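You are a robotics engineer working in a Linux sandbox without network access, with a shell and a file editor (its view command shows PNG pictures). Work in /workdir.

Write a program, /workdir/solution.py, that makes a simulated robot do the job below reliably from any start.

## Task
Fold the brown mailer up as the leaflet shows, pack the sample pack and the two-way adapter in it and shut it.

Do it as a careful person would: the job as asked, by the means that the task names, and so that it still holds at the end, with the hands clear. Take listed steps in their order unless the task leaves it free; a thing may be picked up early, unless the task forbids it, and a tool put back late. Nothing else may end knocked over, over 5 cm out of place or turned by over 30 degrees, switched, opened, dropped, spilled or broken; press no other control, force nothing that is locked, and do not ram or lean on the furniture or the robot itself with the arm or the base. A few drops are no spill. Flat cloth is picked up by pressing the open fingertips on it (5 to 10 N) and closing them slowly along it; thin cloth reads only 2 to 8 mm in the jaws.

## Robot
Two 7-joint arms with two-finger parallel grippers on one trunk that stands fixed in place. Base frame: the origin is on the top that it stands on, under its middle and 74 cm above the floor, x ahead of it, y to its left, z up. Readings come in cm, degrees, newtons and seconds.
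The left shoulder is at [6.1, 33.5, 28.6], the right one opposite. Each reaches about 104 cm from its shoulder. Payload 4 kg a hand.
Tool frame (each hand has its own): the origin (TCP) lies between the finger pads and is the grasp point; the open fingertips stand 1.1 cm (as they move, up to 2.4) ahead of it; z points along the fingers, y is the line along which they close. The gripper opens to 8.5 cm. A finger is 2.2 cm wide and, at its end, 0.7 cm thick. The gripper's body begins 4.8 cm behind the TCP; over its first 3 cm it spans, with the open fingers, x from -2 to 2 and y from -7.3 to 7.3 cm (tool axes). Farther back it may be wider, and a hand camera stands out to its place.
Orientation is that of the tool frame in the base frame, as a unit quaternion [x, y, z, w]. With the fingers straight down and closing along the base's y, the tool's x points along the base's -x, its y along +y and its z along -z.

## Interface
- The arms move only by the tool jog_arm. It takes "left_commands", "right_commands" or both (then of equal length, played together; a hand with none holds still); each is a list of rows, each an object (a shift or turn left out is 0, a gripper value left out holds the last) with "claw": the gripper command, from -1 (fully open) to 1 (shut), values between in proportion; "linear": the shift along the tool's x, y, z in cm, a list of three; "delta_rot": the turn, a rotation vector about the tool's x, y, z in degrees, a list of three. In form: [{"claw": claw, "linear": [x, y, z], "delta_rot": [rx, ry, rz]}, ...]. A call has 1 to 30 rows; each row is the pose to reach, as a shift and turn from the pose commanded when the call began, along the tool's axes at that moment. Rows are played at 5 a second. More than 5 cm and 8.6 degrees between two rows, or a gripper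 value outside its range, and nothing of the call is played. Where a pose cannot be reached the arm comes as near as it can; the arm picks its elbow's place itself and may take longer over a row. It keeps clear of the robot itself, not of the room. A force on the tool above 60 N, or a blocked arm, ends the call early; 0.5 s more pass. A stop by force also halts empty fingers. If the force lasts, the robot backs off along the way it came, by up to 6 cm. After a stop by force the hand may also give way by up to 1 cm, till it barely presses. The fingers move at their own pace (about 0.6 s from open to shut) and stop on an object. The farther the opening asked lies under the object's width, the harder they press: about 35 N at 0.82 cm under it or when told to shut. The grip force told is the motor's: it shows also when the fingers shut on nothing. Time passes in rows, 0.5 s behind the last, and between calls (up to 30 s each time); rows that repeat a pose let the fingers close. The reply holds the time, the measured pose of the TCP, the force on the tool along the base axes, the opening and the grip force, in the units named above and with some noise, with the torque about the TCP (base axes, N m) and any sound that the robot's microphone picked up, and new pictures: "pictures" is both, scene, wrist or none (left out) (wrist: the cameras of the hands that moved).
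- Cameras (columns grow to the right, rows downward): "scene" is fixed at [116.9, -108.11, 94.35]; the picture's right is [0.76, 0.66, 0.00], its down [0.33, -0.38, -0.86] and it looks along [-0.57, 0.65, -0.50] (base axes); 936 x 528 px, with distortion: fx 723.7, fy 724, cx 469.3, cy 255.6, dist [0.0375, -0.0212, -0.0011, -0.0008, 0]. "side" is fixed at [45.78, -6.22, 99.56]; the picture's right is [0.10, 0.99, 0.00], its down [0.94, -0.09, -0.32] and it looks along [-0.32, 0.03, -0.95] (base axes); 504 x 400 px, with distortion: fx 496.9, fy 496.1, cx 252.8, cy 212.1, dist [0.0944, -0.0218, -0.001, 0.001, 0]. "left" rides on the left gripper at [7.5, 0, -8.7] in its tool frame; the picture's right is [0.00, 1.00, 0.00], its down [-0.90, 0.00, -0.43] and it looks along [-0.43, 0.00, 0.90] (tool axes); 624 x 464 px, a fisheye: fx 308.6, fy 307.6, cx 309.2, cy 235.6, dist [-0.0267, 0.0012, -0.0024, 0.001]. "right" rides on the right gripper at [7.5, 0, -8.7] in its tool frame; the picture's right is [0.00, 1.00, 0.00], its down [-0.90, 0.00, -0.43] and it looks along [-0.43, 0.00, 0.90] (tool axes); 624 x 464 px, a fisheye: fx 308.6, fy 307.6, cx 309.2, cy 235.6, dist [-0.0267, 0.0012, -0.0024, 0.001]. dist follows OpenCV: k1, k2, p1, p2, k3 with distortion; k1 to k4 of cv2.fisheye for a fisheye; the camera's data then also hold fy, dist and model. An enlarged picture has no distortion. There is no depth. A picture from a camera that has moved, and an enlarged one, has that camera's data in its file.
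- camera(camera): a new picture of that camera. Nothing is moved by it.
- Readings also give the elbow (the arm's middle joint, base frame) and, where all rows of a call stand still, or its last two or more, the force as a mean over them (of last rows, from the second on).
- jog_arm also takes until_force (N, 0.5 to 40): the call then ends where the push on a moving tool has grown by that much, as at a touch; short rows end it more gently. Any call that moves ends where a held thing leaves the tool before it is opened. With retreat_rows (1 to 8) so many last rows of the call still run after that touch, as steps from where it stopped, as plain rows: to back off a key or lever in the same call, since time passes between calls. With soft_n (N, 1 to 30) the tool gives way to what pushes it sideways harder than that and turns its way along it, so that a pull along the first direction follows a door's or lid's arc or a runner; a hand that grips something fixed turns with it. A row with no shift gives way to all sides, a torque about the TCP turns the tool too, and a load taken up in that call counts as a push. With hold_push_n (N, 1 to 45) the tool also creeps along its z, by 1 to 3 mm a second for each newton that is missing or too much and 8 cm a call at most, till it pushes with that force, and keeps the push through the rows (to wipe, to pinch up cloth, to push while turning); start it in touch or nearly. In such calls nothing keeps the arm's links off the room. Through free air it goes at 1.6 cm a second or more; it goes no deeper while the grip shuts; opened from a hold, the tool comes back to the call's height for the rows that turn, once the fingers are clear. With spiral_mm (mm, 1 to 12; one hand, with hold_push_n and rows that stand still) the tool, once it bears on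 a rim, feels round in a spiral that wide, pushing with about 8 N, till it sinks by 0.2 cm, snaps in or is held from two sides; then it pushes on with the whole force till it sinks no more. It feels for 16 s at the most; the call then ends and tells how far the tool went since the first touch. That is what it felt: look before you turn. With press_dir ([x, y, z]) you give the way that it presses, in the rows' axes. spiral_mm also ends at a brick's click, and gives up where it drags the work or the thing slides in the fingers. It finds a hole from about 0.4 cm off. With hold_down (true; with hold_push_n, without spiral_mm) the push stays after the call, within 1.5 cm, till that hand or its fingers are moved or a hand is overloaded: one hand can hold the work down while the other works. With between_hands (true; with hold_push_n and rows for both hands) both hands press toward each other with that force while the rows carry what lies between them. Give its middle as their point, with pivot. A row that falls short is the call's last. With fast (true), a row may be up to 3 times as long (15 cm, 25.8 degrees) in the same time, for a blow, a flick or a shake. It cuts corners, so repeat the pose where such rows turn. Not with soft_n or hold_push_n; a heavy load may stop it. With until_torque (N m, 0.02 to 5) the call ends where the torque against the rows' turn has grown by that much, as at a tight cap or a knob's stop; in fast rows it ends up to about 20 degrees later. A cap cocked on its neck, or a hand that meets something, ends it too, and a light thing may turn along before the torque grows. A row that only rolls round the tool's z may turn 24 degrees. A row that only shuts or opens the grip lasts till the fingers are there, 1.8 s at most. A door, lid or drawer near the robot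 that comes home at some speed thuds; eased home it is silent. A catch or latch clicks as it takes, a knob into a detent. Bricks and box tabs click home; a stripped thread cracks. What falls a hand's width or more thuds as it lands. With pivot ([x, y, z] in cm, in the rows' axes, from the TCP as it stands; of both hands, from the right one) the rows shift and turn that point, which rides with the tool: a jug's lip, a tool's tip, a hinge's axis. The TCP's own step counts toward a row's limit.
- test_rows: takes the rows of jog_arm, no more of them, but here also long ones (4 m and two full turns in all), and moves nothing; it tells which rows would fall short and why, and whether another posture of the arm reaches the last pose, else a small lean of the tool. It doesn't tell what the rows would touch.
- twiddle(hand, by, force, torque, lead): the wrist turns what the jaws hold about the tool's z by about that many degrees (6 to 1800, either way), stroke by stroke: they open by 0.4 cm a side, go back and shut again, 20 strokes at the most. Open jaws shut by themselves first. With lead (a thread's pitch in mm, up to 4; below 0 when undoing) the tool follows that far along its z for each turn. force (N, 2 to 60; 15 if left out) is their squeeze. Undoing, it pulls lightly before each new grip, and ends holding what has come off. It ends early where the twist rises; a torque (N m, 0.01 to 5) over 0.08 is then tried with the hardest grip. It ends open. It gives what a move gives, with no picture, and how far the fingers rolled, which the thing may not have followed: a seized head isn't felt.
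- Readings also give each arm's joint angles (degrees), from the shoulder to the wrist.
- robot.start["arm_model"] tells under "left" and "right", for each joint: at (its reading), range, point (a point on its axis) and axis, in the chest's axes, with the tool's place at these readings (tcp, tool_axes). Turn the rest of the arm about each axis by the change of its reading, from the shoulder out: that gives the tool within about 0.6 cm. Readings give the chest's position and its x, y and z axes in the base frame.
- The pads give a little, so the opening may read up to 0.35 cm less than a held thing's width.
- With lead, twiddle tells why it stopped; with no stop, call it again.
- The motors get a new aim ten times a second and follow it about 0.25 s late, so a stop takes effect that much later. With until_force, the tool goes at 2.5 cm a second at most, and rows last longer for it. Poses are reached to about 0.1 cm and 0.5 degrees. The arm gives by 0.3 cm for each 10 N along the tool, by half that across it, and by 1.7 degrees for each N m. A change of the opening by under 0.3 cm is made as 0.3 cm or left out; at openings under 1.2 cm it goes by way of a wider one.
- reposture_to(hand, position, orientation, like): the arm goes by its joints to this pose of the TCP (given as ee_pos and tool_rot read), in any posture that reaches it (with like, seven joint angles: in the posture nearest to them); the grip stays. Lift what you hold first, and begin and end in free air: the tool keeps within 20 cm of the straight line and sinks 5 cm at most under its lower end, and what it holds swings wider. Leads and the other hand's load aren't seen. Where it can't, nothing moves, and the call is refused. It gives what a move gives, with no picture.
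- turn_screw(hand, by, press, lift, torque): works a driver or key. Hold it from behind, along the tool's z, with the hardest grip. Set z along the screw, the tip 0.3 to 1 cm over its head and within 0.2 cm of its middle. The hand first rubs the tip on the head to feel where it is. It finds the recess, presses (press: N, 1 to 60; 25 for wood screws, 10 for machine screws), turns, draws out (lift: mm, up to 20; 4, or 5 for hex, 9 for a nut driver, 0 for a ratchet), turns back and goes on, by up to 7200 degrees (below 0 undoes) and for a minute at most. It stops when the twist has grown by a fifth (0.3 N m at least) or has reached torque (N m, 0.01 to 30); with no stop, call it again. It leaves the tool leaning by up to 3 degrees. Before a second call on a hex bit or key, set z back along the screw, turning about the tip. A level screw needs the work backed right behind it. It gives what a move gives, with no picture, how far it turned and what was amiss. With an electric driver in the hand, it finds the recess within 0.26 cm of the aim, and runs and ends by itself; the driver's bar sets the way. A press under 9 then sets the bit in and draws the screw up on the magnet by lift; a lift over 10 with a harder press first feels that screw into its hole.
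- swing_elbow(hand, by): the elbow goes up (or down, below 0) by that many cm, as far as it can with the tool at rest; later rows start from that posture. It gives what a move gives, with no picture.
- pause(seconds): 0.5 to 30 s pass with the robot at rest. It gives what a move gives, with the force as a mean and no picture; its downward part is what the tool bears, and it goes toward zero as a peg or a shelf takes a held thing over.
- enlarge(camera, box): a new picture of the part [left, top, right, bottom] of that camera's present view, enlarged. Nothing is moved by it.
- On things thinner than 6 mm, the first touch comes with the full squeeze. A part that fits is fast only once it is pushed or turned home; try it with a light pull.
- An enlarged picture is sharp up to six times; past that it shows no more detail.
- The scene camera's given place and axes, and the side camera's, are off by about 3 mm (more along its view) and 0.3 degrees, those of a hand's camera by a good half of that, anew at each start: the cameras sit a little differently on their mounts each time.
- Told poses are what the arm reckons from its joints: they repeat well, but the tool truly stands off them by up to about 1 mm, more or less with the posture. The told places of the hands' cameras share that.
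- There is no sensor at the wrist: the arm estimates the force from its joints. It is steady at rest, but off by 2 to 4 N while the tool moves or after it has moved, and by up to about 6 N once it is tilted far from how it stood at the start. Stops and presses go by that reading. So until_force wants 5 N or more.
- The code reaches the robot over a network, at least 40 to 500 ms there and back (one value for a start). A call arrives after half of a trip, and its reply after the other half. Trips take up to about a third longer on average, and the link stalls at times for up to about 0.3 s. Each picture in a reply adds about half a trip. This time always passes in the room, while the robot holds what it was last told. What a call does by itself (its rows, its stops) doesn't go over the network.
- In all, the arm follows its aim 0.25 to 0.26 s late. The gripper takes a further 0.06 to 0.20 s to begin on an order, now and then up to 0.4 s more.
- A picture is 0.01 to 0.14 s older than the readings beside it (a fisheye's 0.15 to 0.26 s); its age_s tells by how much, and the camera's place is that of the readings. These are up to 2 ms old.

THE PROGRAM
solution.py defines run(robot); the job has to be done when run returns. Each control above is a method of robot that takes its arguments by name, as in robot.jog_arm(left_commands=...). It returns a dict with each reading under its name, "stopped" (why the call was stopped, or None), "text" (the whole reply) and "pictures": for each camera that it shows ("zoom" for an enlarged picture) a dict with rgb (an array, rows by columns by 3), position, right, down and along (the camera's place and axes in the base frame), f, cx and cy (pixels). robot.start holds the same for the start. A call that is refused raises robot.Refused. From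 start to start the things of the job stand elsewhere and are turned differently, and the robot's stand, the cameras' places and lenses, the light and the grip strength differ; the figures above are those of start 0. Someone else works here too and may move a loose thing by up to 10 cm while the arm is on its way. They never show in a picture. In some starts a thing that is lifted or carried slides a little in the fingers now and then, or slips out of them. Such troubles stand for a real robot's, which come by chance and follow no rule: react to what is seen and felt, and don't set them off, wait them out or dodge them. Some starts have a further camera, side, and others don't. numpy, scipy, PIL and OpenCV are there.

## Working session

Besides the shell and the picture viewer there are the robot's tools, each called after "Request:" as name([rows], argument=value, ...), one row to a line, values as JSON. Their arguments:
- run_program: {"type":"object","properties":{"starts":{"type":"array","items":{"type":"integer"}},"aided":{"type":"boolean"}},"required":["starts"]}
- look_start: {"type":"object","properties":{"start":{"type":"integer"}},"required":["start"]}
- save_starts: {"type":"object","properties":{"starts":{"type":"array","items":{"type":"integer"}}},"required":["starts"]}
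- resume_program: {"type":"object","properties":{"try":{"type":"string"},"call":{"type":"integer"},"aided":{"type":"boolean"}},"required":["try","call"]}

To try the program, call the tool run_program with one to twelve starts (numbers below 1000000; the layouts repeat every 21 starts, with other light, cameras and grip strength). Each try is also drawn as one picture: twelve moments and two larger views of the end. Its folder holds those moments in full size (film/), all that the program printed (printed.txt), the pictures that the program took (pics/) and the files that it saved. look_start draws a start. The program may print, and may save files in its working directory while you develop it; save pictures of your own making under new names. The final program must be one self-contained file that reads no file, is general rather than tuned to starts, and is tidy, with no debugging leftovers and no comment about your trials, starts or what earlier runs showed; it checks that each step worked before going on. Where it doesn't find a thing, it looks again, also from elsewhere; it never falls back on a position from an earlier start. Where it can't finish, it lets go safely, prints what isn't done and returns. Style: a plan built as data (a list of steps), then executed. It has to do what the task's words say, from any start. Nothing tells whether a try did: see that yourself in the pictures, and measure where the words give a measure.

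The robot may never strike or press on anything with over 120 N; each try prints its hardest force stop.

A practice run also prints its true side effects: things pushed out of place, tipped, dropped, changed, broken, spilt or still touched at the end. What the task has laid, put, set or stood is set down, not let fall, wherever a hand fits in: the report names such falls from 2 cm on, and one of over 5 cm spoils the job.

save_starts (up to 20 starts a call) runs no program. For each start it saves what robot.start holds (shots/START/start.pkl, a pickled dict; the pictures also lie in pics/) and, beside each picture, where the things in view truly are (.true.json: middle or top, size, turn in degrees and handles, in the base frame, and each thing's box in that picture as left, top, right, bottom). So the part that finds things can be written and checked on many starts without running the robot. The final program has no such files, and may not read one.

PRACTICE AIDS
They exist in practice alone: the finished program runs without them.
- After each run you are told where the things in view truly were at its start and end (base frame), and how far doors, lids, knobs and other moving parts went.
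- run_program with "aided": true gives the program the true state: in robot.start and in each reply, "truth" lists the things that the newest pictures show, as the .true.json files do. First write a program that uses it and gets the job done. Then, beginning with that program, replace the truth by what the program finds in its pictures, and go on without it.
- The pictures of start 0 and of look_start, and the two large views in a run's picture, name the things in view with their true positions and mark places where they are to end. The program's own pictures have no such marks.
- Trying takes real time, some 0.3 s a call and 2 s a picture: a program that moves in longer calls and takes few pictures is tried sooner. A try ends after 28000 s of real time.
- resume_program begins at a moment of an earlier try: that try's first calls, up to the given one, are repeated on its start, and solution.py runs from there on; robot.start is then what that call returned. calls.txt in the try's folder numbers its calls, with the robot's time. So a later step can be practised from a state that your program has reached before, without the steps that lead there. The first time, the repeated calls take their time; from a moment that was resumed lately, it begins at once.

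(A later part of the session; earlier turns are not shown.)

Request:
run_program(starts=[117,153,126,131,133,134], aided=true)

```text
start 117: the program ran to its end; ended at 882 s after 753 calls; force stops 0; side effects: none; picture: runs/053_start117/film.png
truly, at the start (base frame, cm): brown mailer middle [9.7, 15.8, 0.2], turned -98.0 degrees; sample pack middle [23.1, 41.3, 1.0], turned 149.0 degrees; brown mailer inside top [10.1, 15.7, 0.3], turned -98.0 degrees; two-way adapter middle [19.3, -28.5, 1.0], turned 157.0 degrees; leaflet middle [51.9, 10.2, 13.3], turned -92.0 degrees; fuse carton middle [58.0, 56.0, 4.5], turned -87.0 degrees; brown mailer tuck flap middle [35.9, 12.1, 0.2], turned to -0.0 degrees (shut 90.0, open 0.0); marker pen middle [47.0, 50.0, 0.9], turned -78.0 degrees; brown mailer right lid wing middle [26.1, 2.8, 0.2], turned to 0.0 degrees (shut 90.0, open 0.0); fuse carton middle [58.5, 48.5, 4.5], turned -92.0 degrees; brown mailer lid middle [27.5, 13.3, 0.2], turned to -0.0 degrees (shut 90.0, open 0.0); fuse carton middle [58.0, 41.0, 4.5], turned -85.0 degrees; brown mailer right back ear middle [16.9, 3.0, 0.2], turned to 0.0 degrees (shut 90.0, open 0.0); brown mailer back wall middle [18.7, 14.5, 0.2], turned to -0.0 degrees (shut 90.0, open 0.0); brown mailer left lid wing middle [29.0, 23.7, 0.2], turned to 0.0 degrees (shut 90.0, open 0.0); grip carton middle [58.5, -20.0, 4.5], turned -94.0 degrees
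truly, at the end (base frame, cm): brown mailer middle [22.3, 0.0, 0.2], turned 90.0 degrees; sample pack middle [22.2, 3.2, 1.3], turned 178.0 degrees; brown mailer inside top [21.9, 0.0, 0.3], turned 90.0 degrees; two-way adapter middle [19.3, -28.4, 1.0], turned 155.0 degrees; brown mailer right lid wing middle [16.4, 10.6, 12.3], turned to -0.3 degrees (shut 90.0, open 0.0); brown mailer left wall top middle [22.3, -9.0, 6.4], turned to 93.7 degrees (shut 90.0, open 0.0); brown mailer right wall top middle [22.4, 9.1, 6.4], turned to 92.5 degrees (shut 90.0, open 0.0); brown mailer left lid wing middle [16.3, -10.5, 12.3], turned to -0.3 degrees (shut 90.0, open 0.0); brown mailer left outer wall middle [22.3, -9.3, 3.3], turned to 89.6 degrees (shut 90.0, open 0.0); brown mailer right outer wall middle [22.4, 9.4, 3.3], turned to 89.6 degrees (shut 90.0, open 0.0); brown mailer left inner wall middle [22.3, -8.6, 3.3], turned to 85.6 degrees (shut 90.0, open 0.0); brown mailer right inner wall middle [22.4, 8.7, 3.3], turned to 86.8 degrees (shut 90.0, open 0.0); brown mailer tuck flap middle [16.3, 0.1, 20.7], turned to 0.1 degrees (shut 90.0, open 0.0); brown mailer front wall middle [28.3, 0.0, 3.3], turned to 89.3 degrees (shut 90.0, open 0.0); brown mailer lid middle [16.3, 0.1, 12.2], turned to -0.3 degrees (shut 90.0, open 0.0); leaflet middle [51.9, 10.3, 13.3], turned -92.0 degrees
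truly, parts that move: brown mailer tuck flap turns from 90 (shut) to 0 (open) degrees: -0 at the start, -0 to 0.2 on the way, 0.1 at the end; brown mailer right lid wing turns from 90 (shut) to 0 (open) degrees: 0 at the start, -0.3 to 0.3 on the way, -0.3 at the end; brown mailer lid turns from 90 (shut) to 0 (open) degrees: -0 at the start, -0.3 to 0.2 on the way, -0.3 at the end; brown mailer right back ear turns from 90 (shut) to 0 (open) degrees: 0 at the start, -0.1 to 145.9 on the way, 89.5 at the end; brown mailer back wall turns from 90 (shut) to 0 (open) degrees: -0 at the start, -0.2 to 91.2 on the way, 89.7 at the end; brown mailer left lid wing turns from 90 (shut) to 0 (open) degrees: 0 at the start, -0.4 to 0.7 on the way, -0.3 at the end; brown mailer left back ear turns from 90 (shut) to 0 (open) degrees: 0 at the start, 0 to 146.3 on the way, 89.5 at the end; brown mailer left outer wall turns from 90 (shut) to 0 (open) degrees: -0 at the start, -0 to 90.4 on the way, 89.6 at the end
Trouble with 'pack the adapter': the adapter is not in sight.
Trouble with 'pack the adapter': the adapter is not in sight.
Trouble with 'pack the adapter': the adapter is not in sight.
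Trouble with 'pack the adapter': the adapter is not in sight.
Trouble with 'pack the adapter': the adapter is not in sight.
Trouble with 'pack the adapter': the adapter is not in sight.

start 153: the program ran to its end; ended at 750 s after 616 calls; force stops 0; side effects: none; picture: runs/053_start153/film.png
truly, at the start (base frame, cm): brown mailer middle [15.5, 6.4, 0.2], turned 88.0 degrees; sample pack middle [1.2, -20.9, 1.0], turned -21.0 degrees; brown mailer inside top [15.1, 6.4, 0.3], turned 88.0 degrees; two-way adapter middle [22.2, 32.4, 1.0], turned -163.0 degrees; brown mailer left front ear middle [23.9, -5.6, 0.2], turned to -0.0 degrees (shut 90.0, open 0.0); brown mailer front wall middle [24.5, 6.0, 0.2], turned to 0.0 degrees (shut 90.0, open 0.0); brown mailer left outer wall middle [15.0, -6.1, 0.2], turned to -0.0 degrees (shut 90.0, open 0.0); brown mailer right front ear middle [24.8, 17.6, 0.2], turned to -0.0 degrees (shut 90.0, open 0.0); brown mailer left wall top middle [14.8, -9.6, 0.2], turned to 0.0 degrees (shut 90.0, open 0.0); brown mailer left inner wall middle [14.7, -13.0, 0.2], turned to 0.0 degrees (shut 90.0, open 0.0); brown mailer right outer wall middle [16.0, 18.9, 0.2], turned to -0.0 degrees (shut 90.0, open 0.0); brown mailer left back ear middle [6.1, -4.9, 0.2], turned to 0.0 degrees (shut 90.0, open 0.0); brown mailer right wall top middle [16.1, 22.3, 0.2], turned to 0.0 degrees (shut 90.0, open 0.0); brown mailer back wall middle [6.4, 6.7, 0.2], turned to -0.0 degrees (shut 90.0, open 0.0)
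truly, at the end (base frame, cm): brown mailer right wall top middle [25.3, 9.0, 6.4], turned to 93.2 degrees (shut 90.0, open 0.0); brown mailer left wall top middle [25.4, -9.0, 6.4], turned to 93.8 degrees (shut 90.0, open 0.0); brown mailer right outer wall middle [25.3, 9.4, 3.3], turned to 89.6 degrees (shut 90.0, open 0.0); brown mailer right lid wing middle [25.2, 8.2, 4.1], turned to 89.0 degrees (shut 90.0, open 0.0); brown mailer left lid wing middle [25.3, -8.3, 4.1], turned to 88.0 degrees (shut 90.0, open 0.0); brown mailer left outer wall middle [25.4, -9.4, 3.3], turned to 89.6 degrees (shut 90.0, open 0.0); brown mailer right inner wall middle [25.3, 8.6, 3.3], turned to 86.1 degrees (shut 90.0, open 0.0); brown mailer left inner wall middle [25.4, -8.7, 3.3], turned to 86.6 degrees (shut 90.0, open 0.0); brown mailer lid middle [25.2, 0.0, 6.4], turned to 90.6 degrees (shut 90.0, open 0.0); brown mailer tuck flap middle [30.9, 0.0, 3.5], turned to 88.9 degrees (shut 90.0, open 0.0); brown mailer front wall middle [31.3, 0.0, 3.3], turned to 89.7 degrees (shut 90.0, open 0.0); brown mailer back wall middle [19.5, 0.0, 3.3], turned to 90.0 degrees (shut 90.0, open 0.0)
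truly, parts that move: brown mailer left front ear turns from 90 (shut) to 0 (open) degrees: -0 at the start, -47 to 145.9 on the way, 89.5 at the end; brown mailer front wall turns from 90 (shut) to 0 (open) degrees: 0 at the start, 0 to 151.8 on the way, 89.7 at the end; brown mailer left outer wall turns from 90 (shut) to 0 (open) degrees: -0 at the start, -0 to 90.4 on the way, 89.6 at the end; brown mailer right front ear turns from 90 (shut) to 0 (open) degrees: -0 at the start, -47 to 152.7 on the way, 89.5 at the end; brown mailer left wall top turns from 90 (shut) to 0 (open) degrees: 0 at the start, 0 to 97.7 on the way, 93.8 at the end; brown mailer left inner wall turns from 90 (shut) to 0 (open) degrees: 0 at the start, 0 to 110.7 on the way, 86.6 at the end; brown mailer right outer wall turns from 90 (shut) to 0 (open) degrees: -0 at the start, -0 to 90.4 on the way, 89.6 at the end; brown mailer left back ear turns from 90 (shut) to 0 (open) degrees: 0 at the start, 0 to 144.9 on the way, 89.5 at the end

start 126: the program ran to its end; ended at 563 s after 534 calls; force stops 0; side effects: none; picture: runs/053_start126/film.png
truly, at the start (base frame, cm): brown mailer middle [19.3, -5.1, 0.2], turned 114.0 degrees; sample pack middle [17.2, -33.7, 1.0], turned 30.0 degrees; brown mailer inside top [18.9, -5.2, 0.3], turned 114.0 degrees; two-way adapter middle [22.1, 26.2, 1.0], turned -167.0 degrees; brown mailer front wall middle [27.6, -1.5, 0.2], turned to 0.0 degrees (shut 90.0, open 0.0); brown mailer left front ear middle [32.1, -12.1, 0.2], turned to -0.0 degrees (shut 90.0, open 0.0); brown mailer right front ear middle [22.8, 9.1, 0.2], turned to -0.0 degrees (shut 90.0, open 0.0); brown mailer left inner wall middle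 [27.1, -22.9, 0.2], turned to 0.0 degrees (shut 90.0, open 0.0); brown mailer left outer wall middle [24.3, -16.5, 0.2], turned to -0.0 degrees (shut 90.0, open 0.0); brown mailer right outer wall middle [14.3, 6.4, 0.2], turned to -0.0 degrees (shut 90.0, open 0.0); brown mailer left wall top middle [25.7, -19.7, 0.2], turned to 0.0 degrees (shut 90.0, open 0.0); brown mailer right wall top middle [12.9, 9.6, 0.2], turned to 0.0 degrees (shut 90.0, open 0.0); brown mailer right inner wall middle [11.5, 12.7, 0.2], turned to 0.0 degrees (shut 90.0, open 0.0); brown mailer back wall middle [11.0, -8.7, 0.2], turned to -0.0 degrees (shut 90.0, open 0.0)
truly, at the end (base frame, cm): brown mailer left wall top middle [29.5, -9.0, 6.4], turned to 93.8 degrees (shut 90.0, open 0.0); brown mailer right wall top middle [29.0, 9.0, 6.4], turned to 93.1 degrees (shut 90.0, open 0.0); brown mailer left outer wall middle [29.5, -9.3, 3.3], turned to 89.6 degrees (shut 90.0, open 0.0); brown mailer left lid wing middle [29.3, -8.3, 4.0], turned to 87.9 degrees (shut 90.0, open 0.0); brown mailer right outer wall middle [29.0, 9.4, 3.3], turned to 89.6 degrees (shut 90.0, open 0.0); brown mailer right lid wing middle [28.9, 8.2, 4.0], turned to 89.0 degrees (shut 90.0, open 0.0); brown mailer left inner wall middle [29.5, -8.7, 3.3], turned to 86.6 degrees (shut 90.0, open 0.0); brown mailer right inner wall middle [29.1, 8.7, 3.3], turned to 86.2 degrees (shut 90.0, open 0.0); brown mailer lid middle [29.1, 0.0, 6.3], turned to 91.5 degrees (shut 90.0, open 0.0); brown mailer tuck flap middle [34.9, 0.2, 3.4], turned to 88.0 degrees (shut 90.0, open 0.0); brown mailer front wall middle [35.2, 0.2, 3.3], turned to 89.3 degrees (shut 90.0, open 0.0); brown mailer back wall middle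 [23.4, -0.1, 3.3], turned to 89.8 degrees (shut 90.0, open 0.0)
truly, parts that move: brown mailer front wall turns from 90 (shut) to 0 (open) degrees: 0 at the start, 0 to 149.1 on the way, 89.3 at the end; brown mailer left front ear turns from 90 (shut) to 0 (open) degrees: -0 at the start, -36.5 to 149 on the way, 89.5 at the end; brown mailer right front ear turns from 90 (shut) to 0 (open) degrees: -0 at the start, -36.5 to 150.9 on the way, 89.5 at the end; brown mailer left inner wall turns from 90 (shut) to 0 (open) degrees: 0 at the start, 0 to 112.5 on the way, 86.6 at the end; brown mailer left outer wall turns from 90 (shut) to 0 (open) degrees: -0 at the start, -0 to 90.5 on the way, 89.6 at the end; brown mailer right outer wall turns from 90 (shut) to 0 (open) degrees: -0 at the start, -0 to 90.4 on the way, 89.6 at the end; brown mailer left wall top turns from 90 (shut) to 0 (open) degrees: 0 at the start, 0 to 98.9 on the way, 93.8 at the end; brown mailer right wall top turns from 90 (shut) to 0 (open) degrees: 0 at the start, 0 to 98.4 on the way, 93.1 at the end

start 131: the program ran to its end; ended at 713 s after 558 calls; force stops 0; side effects: none; picture: runs/053_start131/film.png
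truly, at the start (base frame, cm): brown mailer middle [22.9, 9.8, 0.2], turned 96.0 degrees; sample pack middle [18.3, -32.8, 1.0], turned -106.0 degrees; brown mailer inside top [22.5, 9.8, 0.3], turned 96.0 degrees; two-way adapter middle [24.3, 39.9, 1.0], turned 58.0 degrees; brown mailer left front ear middle [33.0, -0.8, 0.2], turned to -0.0 degrees (shut 90.0, open 0.0); brown mailer left outer wall middle [24.2, -2.6, 0.2], turned to -0.0 degrees (shut 90.0, open 0.0); brown mailer left wall top middle [24.6, -6.1, 0.2], turned to 0.0 degrees (shut 90.0, open 0.0); brown mailer left inner wall middle [24.9, -9.5, 0.2], turned to 0.0 degrees (shut 90.0, open 0.0); brown mailer front wall middle [31.9, 10.7, 0.2], turned to 0.0 degrees (shut 90.0, open 0.0); brown mailer left back ear middle [15.3, -2.7, 0.2], turned to 0.0 degrees (shut 90.0, open 0.0); brown mailer right front ear middle [30.6, 22.3, 0.2], turned to -0.0 degrees (shut 90.0, open 0.0); brown mailer back wall middle [13.9, 8.9, 0.2], turned to -0.0 degrees (shut 90.0, open 0.0); brown mailer right inner wall middle [21.0, 29.1, 0.2], turned to 0.0 degrees (shut 90.0, open 0.0); brown mailer right outer wall middle [21.7, 22.2, 0.2], turned to -0.0 degrees (shut 90.0, open 0.0); brown mailer right wall top middle [21.3, 25.7, 0.2], turned to 0.0 degrees (shut 90.0, open 0.0); brown mailer left lid wing middle [6.1, -2.5, 0.2], turned to 0.0 degrees (shut 90.0, open 0.0)
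truly, at the end (base frame, cm): brown mailer right wall top middle [28.8, 8.9, 6.4], turned to 92.7 degrees (shut 90.0, open 0.0); brown mailer left wall top middle [28.9, -9.1, 6.4], turned to 94.0 degrees (shut 90.0, open 0.0); brown mailer right lid wing middle [28.7, 8.1, 4.1], turned to 89.0 degrees (shut 90.0, open 0.0); brown mailer right outer wall middle [28.8, 9.2, 3.3], turned to 89.6 degrees (shut 90.0, open 0.0); brown mailer left lid wing middle [28.8, -8.4, 4.1], turned to 87.9 degrees (shut 90.0, open 0.0); brown mailer left outer wall middle [28.9, -9.5, 3.3], turned to 89.6 degrees (shut 90.0, open 0.0); brown mailer right inner wall middle [28.8, 8.5, 3.3], turned to 86.7 degrees (shut 90.0, open 0.0); brown mailer left inner wall middle [28.9, -8.8, 3.3], turned to 86.4 degrees (shut 90.0, open 0.0); brown mailer lid middle [28.7, -0.1, 6.4], turned to 90.8 degrees (shut 90.0, open 0.0); brown mailer tuck flap middle [34.4, -0.1, 3.5], turned to 88.7 degrees (shut 90.0, open 0.0); brown mailer front wall middle [34.8, -0.1, 3.3], turned to 89.6 degrees (shut 90.0, open 0.0); brown mailer back wall middle [23.0, -0.1, 3.3], turned to 89.7 degrees (shut 90.0, open 0.0)
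truly, parts that move: brown mailer left front ear turns from 90 (shut) to 0 (open) degrees: -0 at the start, -44.3 to 152.1 on the way, 89.5 at the end; brown mailer left outer wall turns from 90 (shut) to 0 (open) degrees: -0 at the start, -0 to 90.4 on the way, 89.6 at the end; brown mailer left wall top turns from 90 (shut) to 0 (open) degrees: 0 at the start, 0 to 98.2 on the way, 94 at the end; brown mailer left inner wall turns from 90 (shut) to 0 (open) degrees: 0 at the start, 0 to 116.1 on the way, 86.4 at the end; brown mailer front wall turns from 90 (shut) to 0 (open) degrees: 0 at the start, 0 to 151.1 on the way, 89.6 at the end; brown mailer left back ear turns from 90 (shut) to 0 (open) degrees: 0 at the start, 0 to 145.3 on the way, 89.5 at the end; brown mailer right front ear turns from 90 (shut) to 0 (open) degrees: -0 at the start, -44.3 to 147.1 on the way, 89.5 at the end; brown mailer back wall turns from 90 (shut) to 0 (open) degrees: -0 at the start, -0 to 91.3 on the way, 89.7 at the end
Trouble with 'shut the lid': the lid does not stay shut.
Trouble with 'shut the lid': the lid does not stay shut.

start 133: the program ran to its end; ended at 614 s after 572 calls; force stops 0; side effects: none; picture: runs/053_start133/film.png
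truly, at the start (base frame, cm): brown mailer middle [29.7, 3.4, 0.2], turned 110.0 degrees; sample pack middle [23.3, -31.4, 1.0], turned 114.0 degrees; brown mailer inside top [29.4, 3.3, 0.3], turned 110.0 degrees; two-way adapter middle [34.3, 31.8, 1.0], turned 147.0 degrees; brown mailer right front ear middle [34.0, 17.4, 0.2], turned to -0.0 degrees (shut 90.0, open 0.0); brown mailer left front ear middle [42.1, -4.4, 0.2], turned to -0.0 degrees (shut 90.0, open 0.0); brown mailer front wall middle [38.2, 6.5, 0.2], turned to 0.0 degrees (shut 90.0, open 0.0); brown mailer left inner wall middle [36.5, -14.8, 0.2], turned to 0.0 degrees (shut 90.0, open 0.0); brown mailer left wall top middle [35.3, -11.6, 0.2], turned to 0.0 degrees (shut 90.0, open 0.0); brown mailer left outer wall middle [34.1, -8.3, 0.2], turned to -0.0 degrees (shut 90.0, open 0.0); brown mailer left back ear middle [25.4, -10.6, 0.2], turned to 0.0 degrees (shut 90.0, open 0.0); brown mailer right outer wall middle [25.4, 15.1, 0.2], turned to -0.0 degrees (shut 90.0, open 0.0); brown mailer right wall top middle [24.2, 18.4, 0.2], turned to 0.0 degrees (shut 90.0, open 0.0); brown mailer right inner wall middle [23.0, 21.6, 0.2], turned to 0.0 degrees (shut 90.0, open 0.0); brown mailer back wall middle [21.2, 0.2, 0.2], turned to -0.0 degrees (shut 90.0, open 0.0); brown mailer left lid wing middle [16.5, -12.7, 0.2], turned to 0.0 degrees (shut 90.0, open 0.0)
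truly, at the end (base frame, cm): brown mailer left wall top middle [29.3, -8.9, 6.4], turned to 93.8 degrees (shut 90.0, open 0.0); brown mailer right wall top middle [29.3, 9.1, 6.4], turned to 92.9 degrees (shut 90.0, open 0.0); brown mailer left lid wing middle [29.1, -8.2, 4.1], turned to 87.9 degrees (shut 90.0, open 0.0); brown mailer left outer wall middle [29.3, -9.2, 3.3], turned to 89.6 degrees (shut 90.0, open 0.0); brown mailer right lid wing middle [29.1, 8.3, 4.1], turned to 89.0 degrees (shut 90.0, open 0.0); brown mailer right outer wall middle [29.3, 9.5, 3.3], turned to 89.6 degrees (shut 90.0, open 0.0); brown mailer left inner wall middle [29.3, -8.6, 3.3], turned to 86.6 degrees (shut 90.0, open 0.0); brown mailer right inner wall middle [29.3, 8.7, 3.3], turned to 86.4 degrees (shut 90.0, open 0.0); brown mailer lid middle [29.1, 0.1, 6.4], turned to 91.1 degrees (shut 90.0, open 0.0); brown mailer tuck flap middle [34.8, 0.1, 3.5], turned to 88.4 degrees (shut 90.0, open 0.0); brown mailer front wall middle [35.2, 0.1, 3.3], turned to 90.0 degrees (shut 90.0, open 0.0); brown mailer back wall middle [23.4, 0.1, 3.3], turned to 89.4 degrees (shut 90.0, open 0.0)
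truly, parts that move: brown mailer right front ear turns from 90 (shut) to 0 (open) degrees: -0 at the start, -50 to 147.4 on the way, 89.5 at the end; brown mailer left front ear turns from 90 (shut) to 0 (open) degrees: -0 at the start, -50 to 151.6 on the way, 89.5 at the end; brown mailer front wall turns from 90 (shut) to 0 (open) degrees: 0 at the start, 0 to 152.6 on the way, 90 at the end; brown mailer left inner wall turns from 90 (shut) to 0 (open) degrees: 0 at the start, 0 to 109.8 on the way, 86.6 at the end; brown mailer left wall top turns from 90 (shut) to 0 (open) degrees: 0 at the start, 0 to 98.1 on the way, 93.8 at the end; brown mailer left outer wall turns from 90 (shut) to 0 (open) degrees: -0 at the start, -0 to 90.5 on the way, 89.6 at the end; brown mailer left back ear turns from 90 (shut) to 0 (open) degrees: 0 at the start, 0 to 146.3 on the way, 89.5 at the end; brown mailer right outer wall turns from 90 (shut) to 0 (open) degrees: -0 at the start, -0 to 90.4 on the way, 89.6 at the end
Trouble with 'pack the sample pack': the sample pack is not between the fingers.
Trouble with 'shut the lid': the lid does not stay shut.
Trouble with 'shut the lid': the lid does not stay shut.

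start 134: the program ran to its end; ended at 715 s after 552 calls; force stops 0; side effects: none; picture: runs/053_start134/film.png
truly, at the start (base frame, cm): brown mailer middle [23.0, -5.2, 0.2], turned 66.0 degrees; sample pack middle [26.2, -29.9, 1.0], turned 112.0 degrees; brown mailer inside top [22.6, -5.0, 0.3], turned 66.0 degrees; two-way adapter middle [16.3, 23.8, 1.0], turned -3.0 degrees; brown mailer right inner wall middle [31.0, 12.5, 0.2], turned to 0.0 degrees (shut 90.0, open 0.0); brown mailer right front ear middle [35.9, 1.7, 0.2], turned to -0.0 degrees (shut 90.0, open 0.0); brown mailer right wall top middle [29.6, 9.4, 0.2], turned to 0.0 degrees (shut 90.0, open 0.0); brown mailer right outer wall middle [28.1, 6.2, 0.2], turned to -0.0 degrees (shut 90.0, open 0.0); brown mailer left front ear middle [26.4, -19.5, 0.2], turned to -0.0 degrees (shut 90.0, open 0.0); brown mailer right back ear middle [19.6, 9.1, 0.2], turned to 0.0 degrees (shut 90.0, open 0.0); brown mailer front wall middle [31.2, -8.9, 0.2], turned to 0.0 degrees (shut 90.0, open 0.0); brown mailer left inner wall middle [15.0, -22.9, 0.2], turned to 0.0 degrees (shut 90.0, open 0.0); brown mailer left wall top middle [16.4, -19.8, 0.2], turned to 0.0 degrees (shut 90.0, open 0.0); brown mailer left outer wall middle [17.9, -16.6, 0.2], turned to -0.0 degrees (shut 90.0, open 0.0); brown mailer back wall middle [14.7, -1.5, 0.2], turned to -0.0 degrees (shut 90.0, open 0.0); brown mailer right lid wing middle [10.9, 11.8, 0.2], turned to 0.0 degrees (shut 90.0, open 0.0)
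truly, at the end (base frame, cm): brown mailer right wall top middle [29.0, 9.0, 6.4], turned to 93.0 degrees (shut 90.0, open 0.0); brown mailer left wall top middle [29.2, -9.0, 6.4], turned to 93.9 degrees (shut 90.0, open 0.0); brown mailer left lid wing middle [29.0, -8.3, 4.0], turned to 87.9 degrees (shut 90.0, open 0.0); brown mailer left outer wall middle [29.2, -9.4, 3.3], turned to 89.6 degrees (shut 90.0, open 0.0); brown mailer right outer wall middle [29.0, 9.3, 3.3], turned to 89.6 degrees (shut 90.0, open 0.0); brown mailer right lid wing middle [28.9, 8.2, 4.0], turned to 89.0 degrees (shut 90.0, open 0.0); brown mailer left inner wall middle [29.2, -8.7, 3.3], turned to 86.5 degrees (shut 90.0, open 0.0); brown mailer right inner wall middle [29.0, 8.6, 3.3], turned to 86.4 degrees (shut 90.0, open 0.0); brown mailer lid middle [28.9, 0.0, 6.4], turned to 91.1 degrees (shut 90.0, open 0.0); brown mailer tuck flap middle [34.7, 0.0, 3.5], turned to 88.4 degrees (shut 90.0, open 0.0); brown mailer front wall middle [35.0, 0.0, 3.3], turned to 89.9 degrees (shut 90.0, open 0.0); brown mailer back wall middle [23.2, -0.1, 3.3], turned to 89.6 degrees (shut 90.0, open 0.0)
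truly, parts that move: brown mailer right inner wall turns from 90 (shut) to 0 (open) degrees: 0 at the start, 0 to 113.4 on the way, 86.4 at the end; brown mailer right front ear turns from 90 (shut) to 0 (open) degrees: -0 at the start, -50.5 to 159.4 on the way, 89.5 at the end; brown mailer right wall top turns from 90 (shut) to 0 (open) degrees: 0 at the start, 0 to 98.5 on the way, 93 at the end; brown mailer right outer wall turns from 90 (shut) to 0 (open) degrees: -0 at the start, -0 to 90.4 on the way, 89.6 at the end; brown mailer left front ear turns from 90 (shut) to 0 (open) degrees: -0 at the start, -50.5 to 145.6 on the way, 89.5 at the end; brown mailer right back ear turns from 90 (shut) to 0 (open) degrees: 0 at the start, 0 to 146.7 on the way, 89.5 at the end; brown mailer front wall turns from 90 (shut) to 0 (open) degrees: 0 at the start, 0 to 152.7 on the way, 89.9 at the end; brown mailer left inner wall turns from 90 (shut) to 0 (open) degrees: 0 at the start, 0 to 111.9 on the way, 86.5 at the end
Trouble with 'shut the lid': the lid does not stay shut.
Trouble with 'shut the lid': the lid does not stay shut.
```

```bash
cd /workdir && rm -rf src_053 && cp -r src src_053; python3 sm.py 53 | cut -c1-220
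```

```text
053_start117 worst err (0.25, '65') min support (0.7, '95')
  lost:adapter2 E28.8 beL84 lost:adapter13 lost:adapter14 lost:adapter15 lost:adapter16 lost:adapter17 lost:adapter18 fw88 lost:sample27 lost:sample28 lost:adapter31 lost:adapter32 lost:adapter33 lost:adapter34 lost:adap
  [21] !! Trouble with 'pack the adapter': the adapter is not in sight.
  [21] !! Trouble with 'pack the adapter': the adapter is not in sight.
  [21] !! Trouble with 'pack the adapter': the adapter is not in sight.
  [21] !! Trouble with 'pack the adapter': the adapter is not in sight.
  [21] !! Trouble with 'pack the adapter': the adapter is not in sight.
  [21] !! Trouble with 'pack the adapter': the adapter is not in sight.
  [21] FAILED pack the adapter
053_start126 worst err (0.23, '43') min support (0.8, '46')
  E37.8 fw88(84.9) feL86 beL87(83.9) feR85 beR86 fw80 fw87 bw-0 bw52 bw52 bw90 feR86 !! feL86 !! lid-0 lid63 lid49 tk61 lid90 tk90
  [24] DONE t561
053_start131 worst err (0.17, '13') min support (0.84, '14')
  E37.8 fw86 feL87 beL86 feR87 beR86 fw82 fw87 bw0 bw52 bw51 bw90 feR86 !! feL86 !! lid0 lid63 lid48 tk64 lid82(90.9) lid83(90.8)
  [24] !! Trouble with 'shut the lid': the lid does not stay shut.
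  [24] !! Trouble with 'shut the lid': the lid does not stay shut.
  [24] FAILED shut the lid
053_start133 worst err (0.16, '63') min support (0.74, '20')
  E42.6 fw87 feL86 beL87(84.1) feR87 beR84 fw81 fw87 bw0 bw52 bw52 bw90 feR86 !! feL86 !! lid0 lid63 lid50 tk60 lid84(91.3) lid84(91.1)
  [20] !! Trouble with 'pack the sample pack': the sample pack is not between the fingers.
  [24] !! Trouble with 'shut the lid': the lid does not stay shut.
  [24] !! Trouble with 'shut the lid': the lid does not stay shut.
  [24] FAILED shut the lid
053_start134 worst err (0.25, '53') min support (0.73, '46')
  E37.8 fw88 feL86(92.7) beL87(84.4) feR86 beR87(84.1) fw80 fw88 bw-0 bw51 bw51 bw89 feR86 !! feL86(92.5) !! lid-0 lid64 lid50 tk61 lid83(91.2) lid82(91.1)
  [24] !! Trouble with 'shut the lid': the lid does not stay shut.
  [24] !! Trouble with 'shut the lid': the lid does not stay shut.
  [24] FAILED shut the lid
053_start153 worst err (0.13, '53') min support (0.81, '17')
  E32.8 fw87 feL86 beL86 feR85 beR86 fw79 fw87 bw-0 bw51 bw51 bw88 bw91 feR86 !! feL86 !! lid-0 lid65 lid49 tk63 lid90 tk90
  [24] DONE t747
```

```bash
cd /workdir && ls && wc -l src/*
```

```text
build.py
cam.py
cands.pkl
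cs.py
e1.py
e2.py
e3.py
e4.py
e5.py
e6.py
ed.py
edge.py
edges.pkl
geo.py
lay.py
lib0.py
lib1.py
lib2.py
lv.py
m.py
mont.py
pics
runs
shots
sm.py
solution.py
src
src_039
src_044
src_046
src_049
src_053
st.py
st_037.py
start0
t1.py
t2.py
t3.py
t4.py
t5.py
t6.py
t7.py
t8.py
t9.py
top.py
tr.py
x1.py
x2.py
x3.py
x4.py
x5.py
xb.py
   89 src/a_head.py
  383 src/b_vis.py
  234 src/c_mot.py
  180 src/d_job.py
  561 src/e_fold.py
  347 src/f_pack.py
  121 src/g_shut.py
   74 src/h_plan.py
   86 src/z_dbg.py
 2075 total
```

```bash
cd /workdir && cat src/g_shut.py src/h_plan.py
```

```text
# ---------------------------------------------------------------- shutting the lid
# The lid's `gape` is 0 when it is shut and 90 when it stands upright.

def gape_of(job, *choices):
    back = job.folds["back"]
    job.angle("lid", [180 - back - gape for gape in choices])
    return 180 - job.box["back"] - job.box["lid"]


def on_wing(box, hand, angle, gape, opening=0., away=0.):
    p = at(box, hand, 8.25 + 2.8 * cos(angle), 6.2 - 2.8 * sin(angle), 13.85,
           90 - angle, 10 * cos(angle), -10 * sin(angle), opening)
    return withdrawn(swung(p, at(box, LEFT, 0, 6.2, 6.45)[:3], (90 - gape) * np.r_[heading(box["yaw"]), 0]), away)


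def on_lid(box, hand, gape, above=0.):
    return by_corner(at(box, hand, 3, 6.75 - 5.5 * cos(gape) + .15 * sin(gape),
                        6.45 + 5.5 * sin(gape) + .15 * cos(gape) + above, 90))


def heel(box, hand, ahead, height):
    """A hand leaning forward, by its fingertips' rear edge, from the box's middle and the walls' top."""
    return at(box, hand, 0, -ahead - 1.1 * cos(12), 6.45 + height - 1.1 * sin(12), 0, 0, -12)


def on_tuck(box, hand, gape, slope, along=3.3, above=0.):
    """On the tuck flap, which rises by `slope` from the lid's edge."""
    off = .15 + above
    return heel(box, hand, -5.85 + 11.43 * cos(gape) + along * cos(slope) - off * sin(slope),
                11.43 * sin(gape) + along * sin(slope) + off * cos(slope))


def fold_wings(job, hand):
    """Both hands turn the wings in and lower the lid; this hand then presses the lid down to crease it."""
    arms = job.arms
    for h in HANDS:
        arms.lift_elbow(h)
    gape, box = gape_of(job, 91, 80, 70, 100), job.box

    def drop_wing(h):
        arms.move({h: on_wing(box, h, 90, 38)}, step=.5)
        arms.move({h: opened(arms.aim[h], 2.6)}, step=.5, dwell=2)
        job.holds[h] = None
        aside = np.r_[6 * h * heading(box["yaw"]), 3]
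        away = withdrawn(arms.aim[h], 4.5)
        arms.travel({h: [away, shifted(away, aside), shifted(away, 1.5 * aside) * [1, 1, 1, 1, .6, .6, 1]]}, step=2)

    arms.travel({h: [shifted(on_wing(box, h, 0, gape, 3.5, 7), np.r_[9 * h * heading(box["yaw"]), 0]),
                     on_wing(box, h, 0, gape, 3.5, 6)] for h in HANDS})
    arms.move({h: on_wing(box, h, 0, gape, 3.5) for h in HANDS})
    job.holds = dict.fromkeys(HANDS, "wing")
    arms.move({h: on_wing(box, h, 0, gape) for h in HANDS}, step=.5, dwell=2)
    for h in HANDS:
        check_pinch(job, h, .3)
    arms.move({h: [on_wing(box, h, a, gape + (93 - gape) * a / 98) for a in [*range(8, 89, 8), 98]] for h in HANDS})
    arms.move({h: [raised(on_wing(box, h, 98, g), -.1) for g in (88, 83, 78, 72, 66, 60, 54, 48, 43, 38)]
               for h in HANDS})
    for h in HANDS:
        check_pinch(job, h, .3)
    job.folds.update({"lid": 52, "back": 90, ("wing", LEFT): 90, ("wing", RIGHT): 90})
    drop_wing(hand)
    arms.travel({hand: [at(box, hand, 18, -5, 24, 45), on_lid(box, hand, 38, 10), on_lid(box, hand, 38, 1)]})
    box = job.look()
    arms.move({hand: on_lid(box, hand, 38)}, step=.5)
    drop_wing(-hand)
    arms.move({hand: [on_lid(box, hand, g) for g in (30, 22, 14, 7, 0, -1)]}, dwell=10)
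    require(arms.measured(hand)[2] - arms.aim[hand][2] < .5, "the lid does not go down")
    arms.move({hand: [on_lid(box, hand, g) for g in (7, 14, 22, 30, 37, 43)] + [on_lid(box, hand, 43, 8)]})
    clear(job, *HANDS)
    require(gape_of(job, 27, 15, 40, 55, 70, 85) < 48, "the lid has sprung open")


def hold_box(job, hand):
    """Presses on the top of a side wall."""
    if job.holds[hand] != "press":
        p = at(job.look(), hand, 9.95, 2.5, 6.8, 90, 10)
        job.arms.travel({hand: [raised(p, 10), p]})
        job.holds[hand] = "press"
        job.arms.press(hand, 30)
        require(job.arms.aim[hand][2] > 6, "the side wall was missed")
    return job.look()


def crease_tuck(job, hand):
    """Breaks the tuck flap's crease over the front wall, then pushes the flap under the lid."""
    arms, box = job.arms, hold_box(job, -hand)
    arms.travel({hand: [raised(on_tuck(box, hand, 40, 40, 4.9, 2), 2) + [0, 12 * hand, 0, 0, 0, 0, 0],
                        on_tuck(box, hand, 40, 40, 4.9, 2)]})
    arms.move({hand: [on_tuck(box, hand, g, g, 4.9, g / 20) for g in (30, 20, 10, 3)]})
    for angles in ((0, 8, 16, 24), (32, 40, 48), (55, 61)):
        arms.move({hand: [heel(box, hand, 6.05 + (4.4 - a / 150) * cos(a), .2 - (4.4 - a / 150) * sin(a))
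                          for a in angles]}, step=.6, dwell=1)
    arms.move({hand: [heel(box, hand, 10, -2.5), heel(box, hand, 13, -.3)]}, step=1, dwell=2)
    arms.move({hand: [heel(box, hand, *k) for k in ((10, -.3), (8.5, 0), (7, .6), (5.5, .8), (3.6, .8))]}, step=.6)
    arms.wait(3)
    arms.move({hand: heel(box, hand, 13, .8)}, step=1)
    arms.travel({hand: heel(box, hand, 14, 14)})
    job.folds.update({"lid": 50, "tuck": 60})
    gape_of(job, 40, 30, 20, 50)
    require(job.angle("tuck", (60, 75, 45, 30, 15, 0)) > 42, "the tuck flap is not creased")


def shut_lid(job, hand):
    """Steers the tuck flap in behind the front wall and presses the lid home."""
    arms, box = job.arms, hold_box(job, -hand)
    arms.travel({hand: [heel(box, hand, 13, 14), on_tuck(box, hand, 50, -8, above=2)]})
    arms.move({hand: [on_tuck(box, hand, g, g - 58) for g in (50, 44, 38, 33)]}, step=1)
    arms.move({hand: [on_tuck(box, hand, *k) for k in ((33, -35), (33, -45), (33, -55), (33, -65), (34, -75), (34, -86))]},
              step=.6)
    arms.move({hand: [on_tuck(box, hand, *k) for k in ((29, -87), (24, -86), (20, -85))]}, step=.6)
    off = on_tuck(box, hand, 20, -84, above=1.2)
    arms.move({hand: [off, raised(off, 7)]}, step=2)
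    arms.travel({hand: [at(box, hand, 0, -3.5, z, 0, 0, -5) for z in (14, 11)]})
    arms.move({hand: at(box, hand, 0, -3.5, 6.6, 0, 0, -5)}, step=.6, dwell=5)
    arms.rise(hand, 6)
    clear(job, *HANDS)
    job.folds["tuck"] = 90
    require(gape_of(job, 0, 10, 20, 30, 40) < 5, "the lid does not stay shut")
    require(job.angle("tuck", (90, 70, 50, 30, 10)) > 80, "the tuck flap is outside")


# ---------------------------------------------------------------- the plan

Step = namedtuple("Step", "what action arguments tries needed", defaults=[True])
LEAD, OTHER = "lead hand", "other hand"

PLAN = [
    Step("find the mailer", survey, (), 3),
    Step("stand a back ear up as a handle", raise_handle, (LEAD,), 3),
    Step("turn the mailer round", turn_round, (LEAD,), 3),
    Step("lay the sample pack out of the way", make_room, ("sample pack", -20), 3, needed=False),
    Step("lay the adapter out of the way", make_room, ("adapter", -20), 3, needed=False),
    Step("fold the front wall up", raise_front, (), 4),
    Step("slide the mailer out to the work place", carry_blank, (), 4),
    Step("lay the sample pack within reach", make_room, ("sample pack", 12), 3, needed=False),
    Step("lay the adapter within reach", make_room, ("adapter", 12), 3, needed=False),
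    Step("fold the first front ear in", fold_front_ear, (OTHER,), 3),
    Step("fold the first back ear in", fold_back_ear, (OTHER,), 4),
    Step("fold the second front ear in", fold_front_ear, (LEAD,), 3),
    Step("fold the second back ear in", fold_back_ear, (LEAD,), 4),
    Step("set the front wall upright", true_front, (LEAD,), 2),
    Step("fold the back wall up", raise_back, (LEAD,), 4),
    Step("bring the mailer before the robot", centre_box, (LEAD,), 3),
    Step("roll the first side wall in", roll_side, (LEAD,), 4),
    Step("change hands", take_wall, (LEAD,), 2),
    Step("roll the second side wall in", roll_side, (OTHER,), 4),
    Step("set the box back from the table's edge", set_box_back, (LEAD,), 3),
    Step("pack the sample pack", pack, ("sample pack",), 6),
    Step("pack the adapter", pack, ("adapter",), 6),
    Step("fold the lid's wings in", fold_wings, (OTHER,), 1),
    Step("crease the tuck flap", crease_tuck, (OTHER,), 2),
    Step("shut the lid", shut_lid, (OTHER,), 2),
]


def steadies(job, hand):
    """Whether the hand keeps the half-folded mailer in shape."""
    return job.holds[hand] == "press" or job.holds[hand] in ("back ear", "side wall") and .1 < job.arms.width(hand) < 1.4


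def back_off(job, hands):
    """Lets go of whatever the hands hold and takes them clear of the work."""
    for hand in sorted(hands, key=lambda h: job.arms.aim[h][2]):
        try:
            if job.holds[hand] in job.items:
                put_down(job, hand)
            elif job.holds[hand] not in (None, "press"):
                let_go(job, hand, min(job.arms.width(hand) + 2.5, 8.5))
            retire(job, [hand])
        except (Failed, job.arms.robot.Refused) as trouble:
            print(f"The {HAND_NAME[hand]} hand could not back off: {trouble}.")


def carry_out(job, step):
    for _ in range(step.tries):
        hands = {LEAD: job.lead, OTHER: -job.lead}
        try:
            untangle(job)
            step.action(job, *[hands.get(argument, argument) for argument in step.arguments])
            return True
        except (Failed, job.arms.robot.Refused) as trouble:
            print(f"Trouble with '{step.what}': {trouble}.")
            back_off(job, [hand for hand in HANDS if not steadies(job, hand)])
    back_off(job, HANDS)
    return False


def run(robot):
    job = Job(robot)
    for number, step in enumerate(PLAN):
        if not carry_out(job, step) and step.needed:
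            print("Not done: " + "; ".join(left.what for left in PLAN[number:]) + ".")
            return
    print("The mailer is folded, packed and shut.")
```

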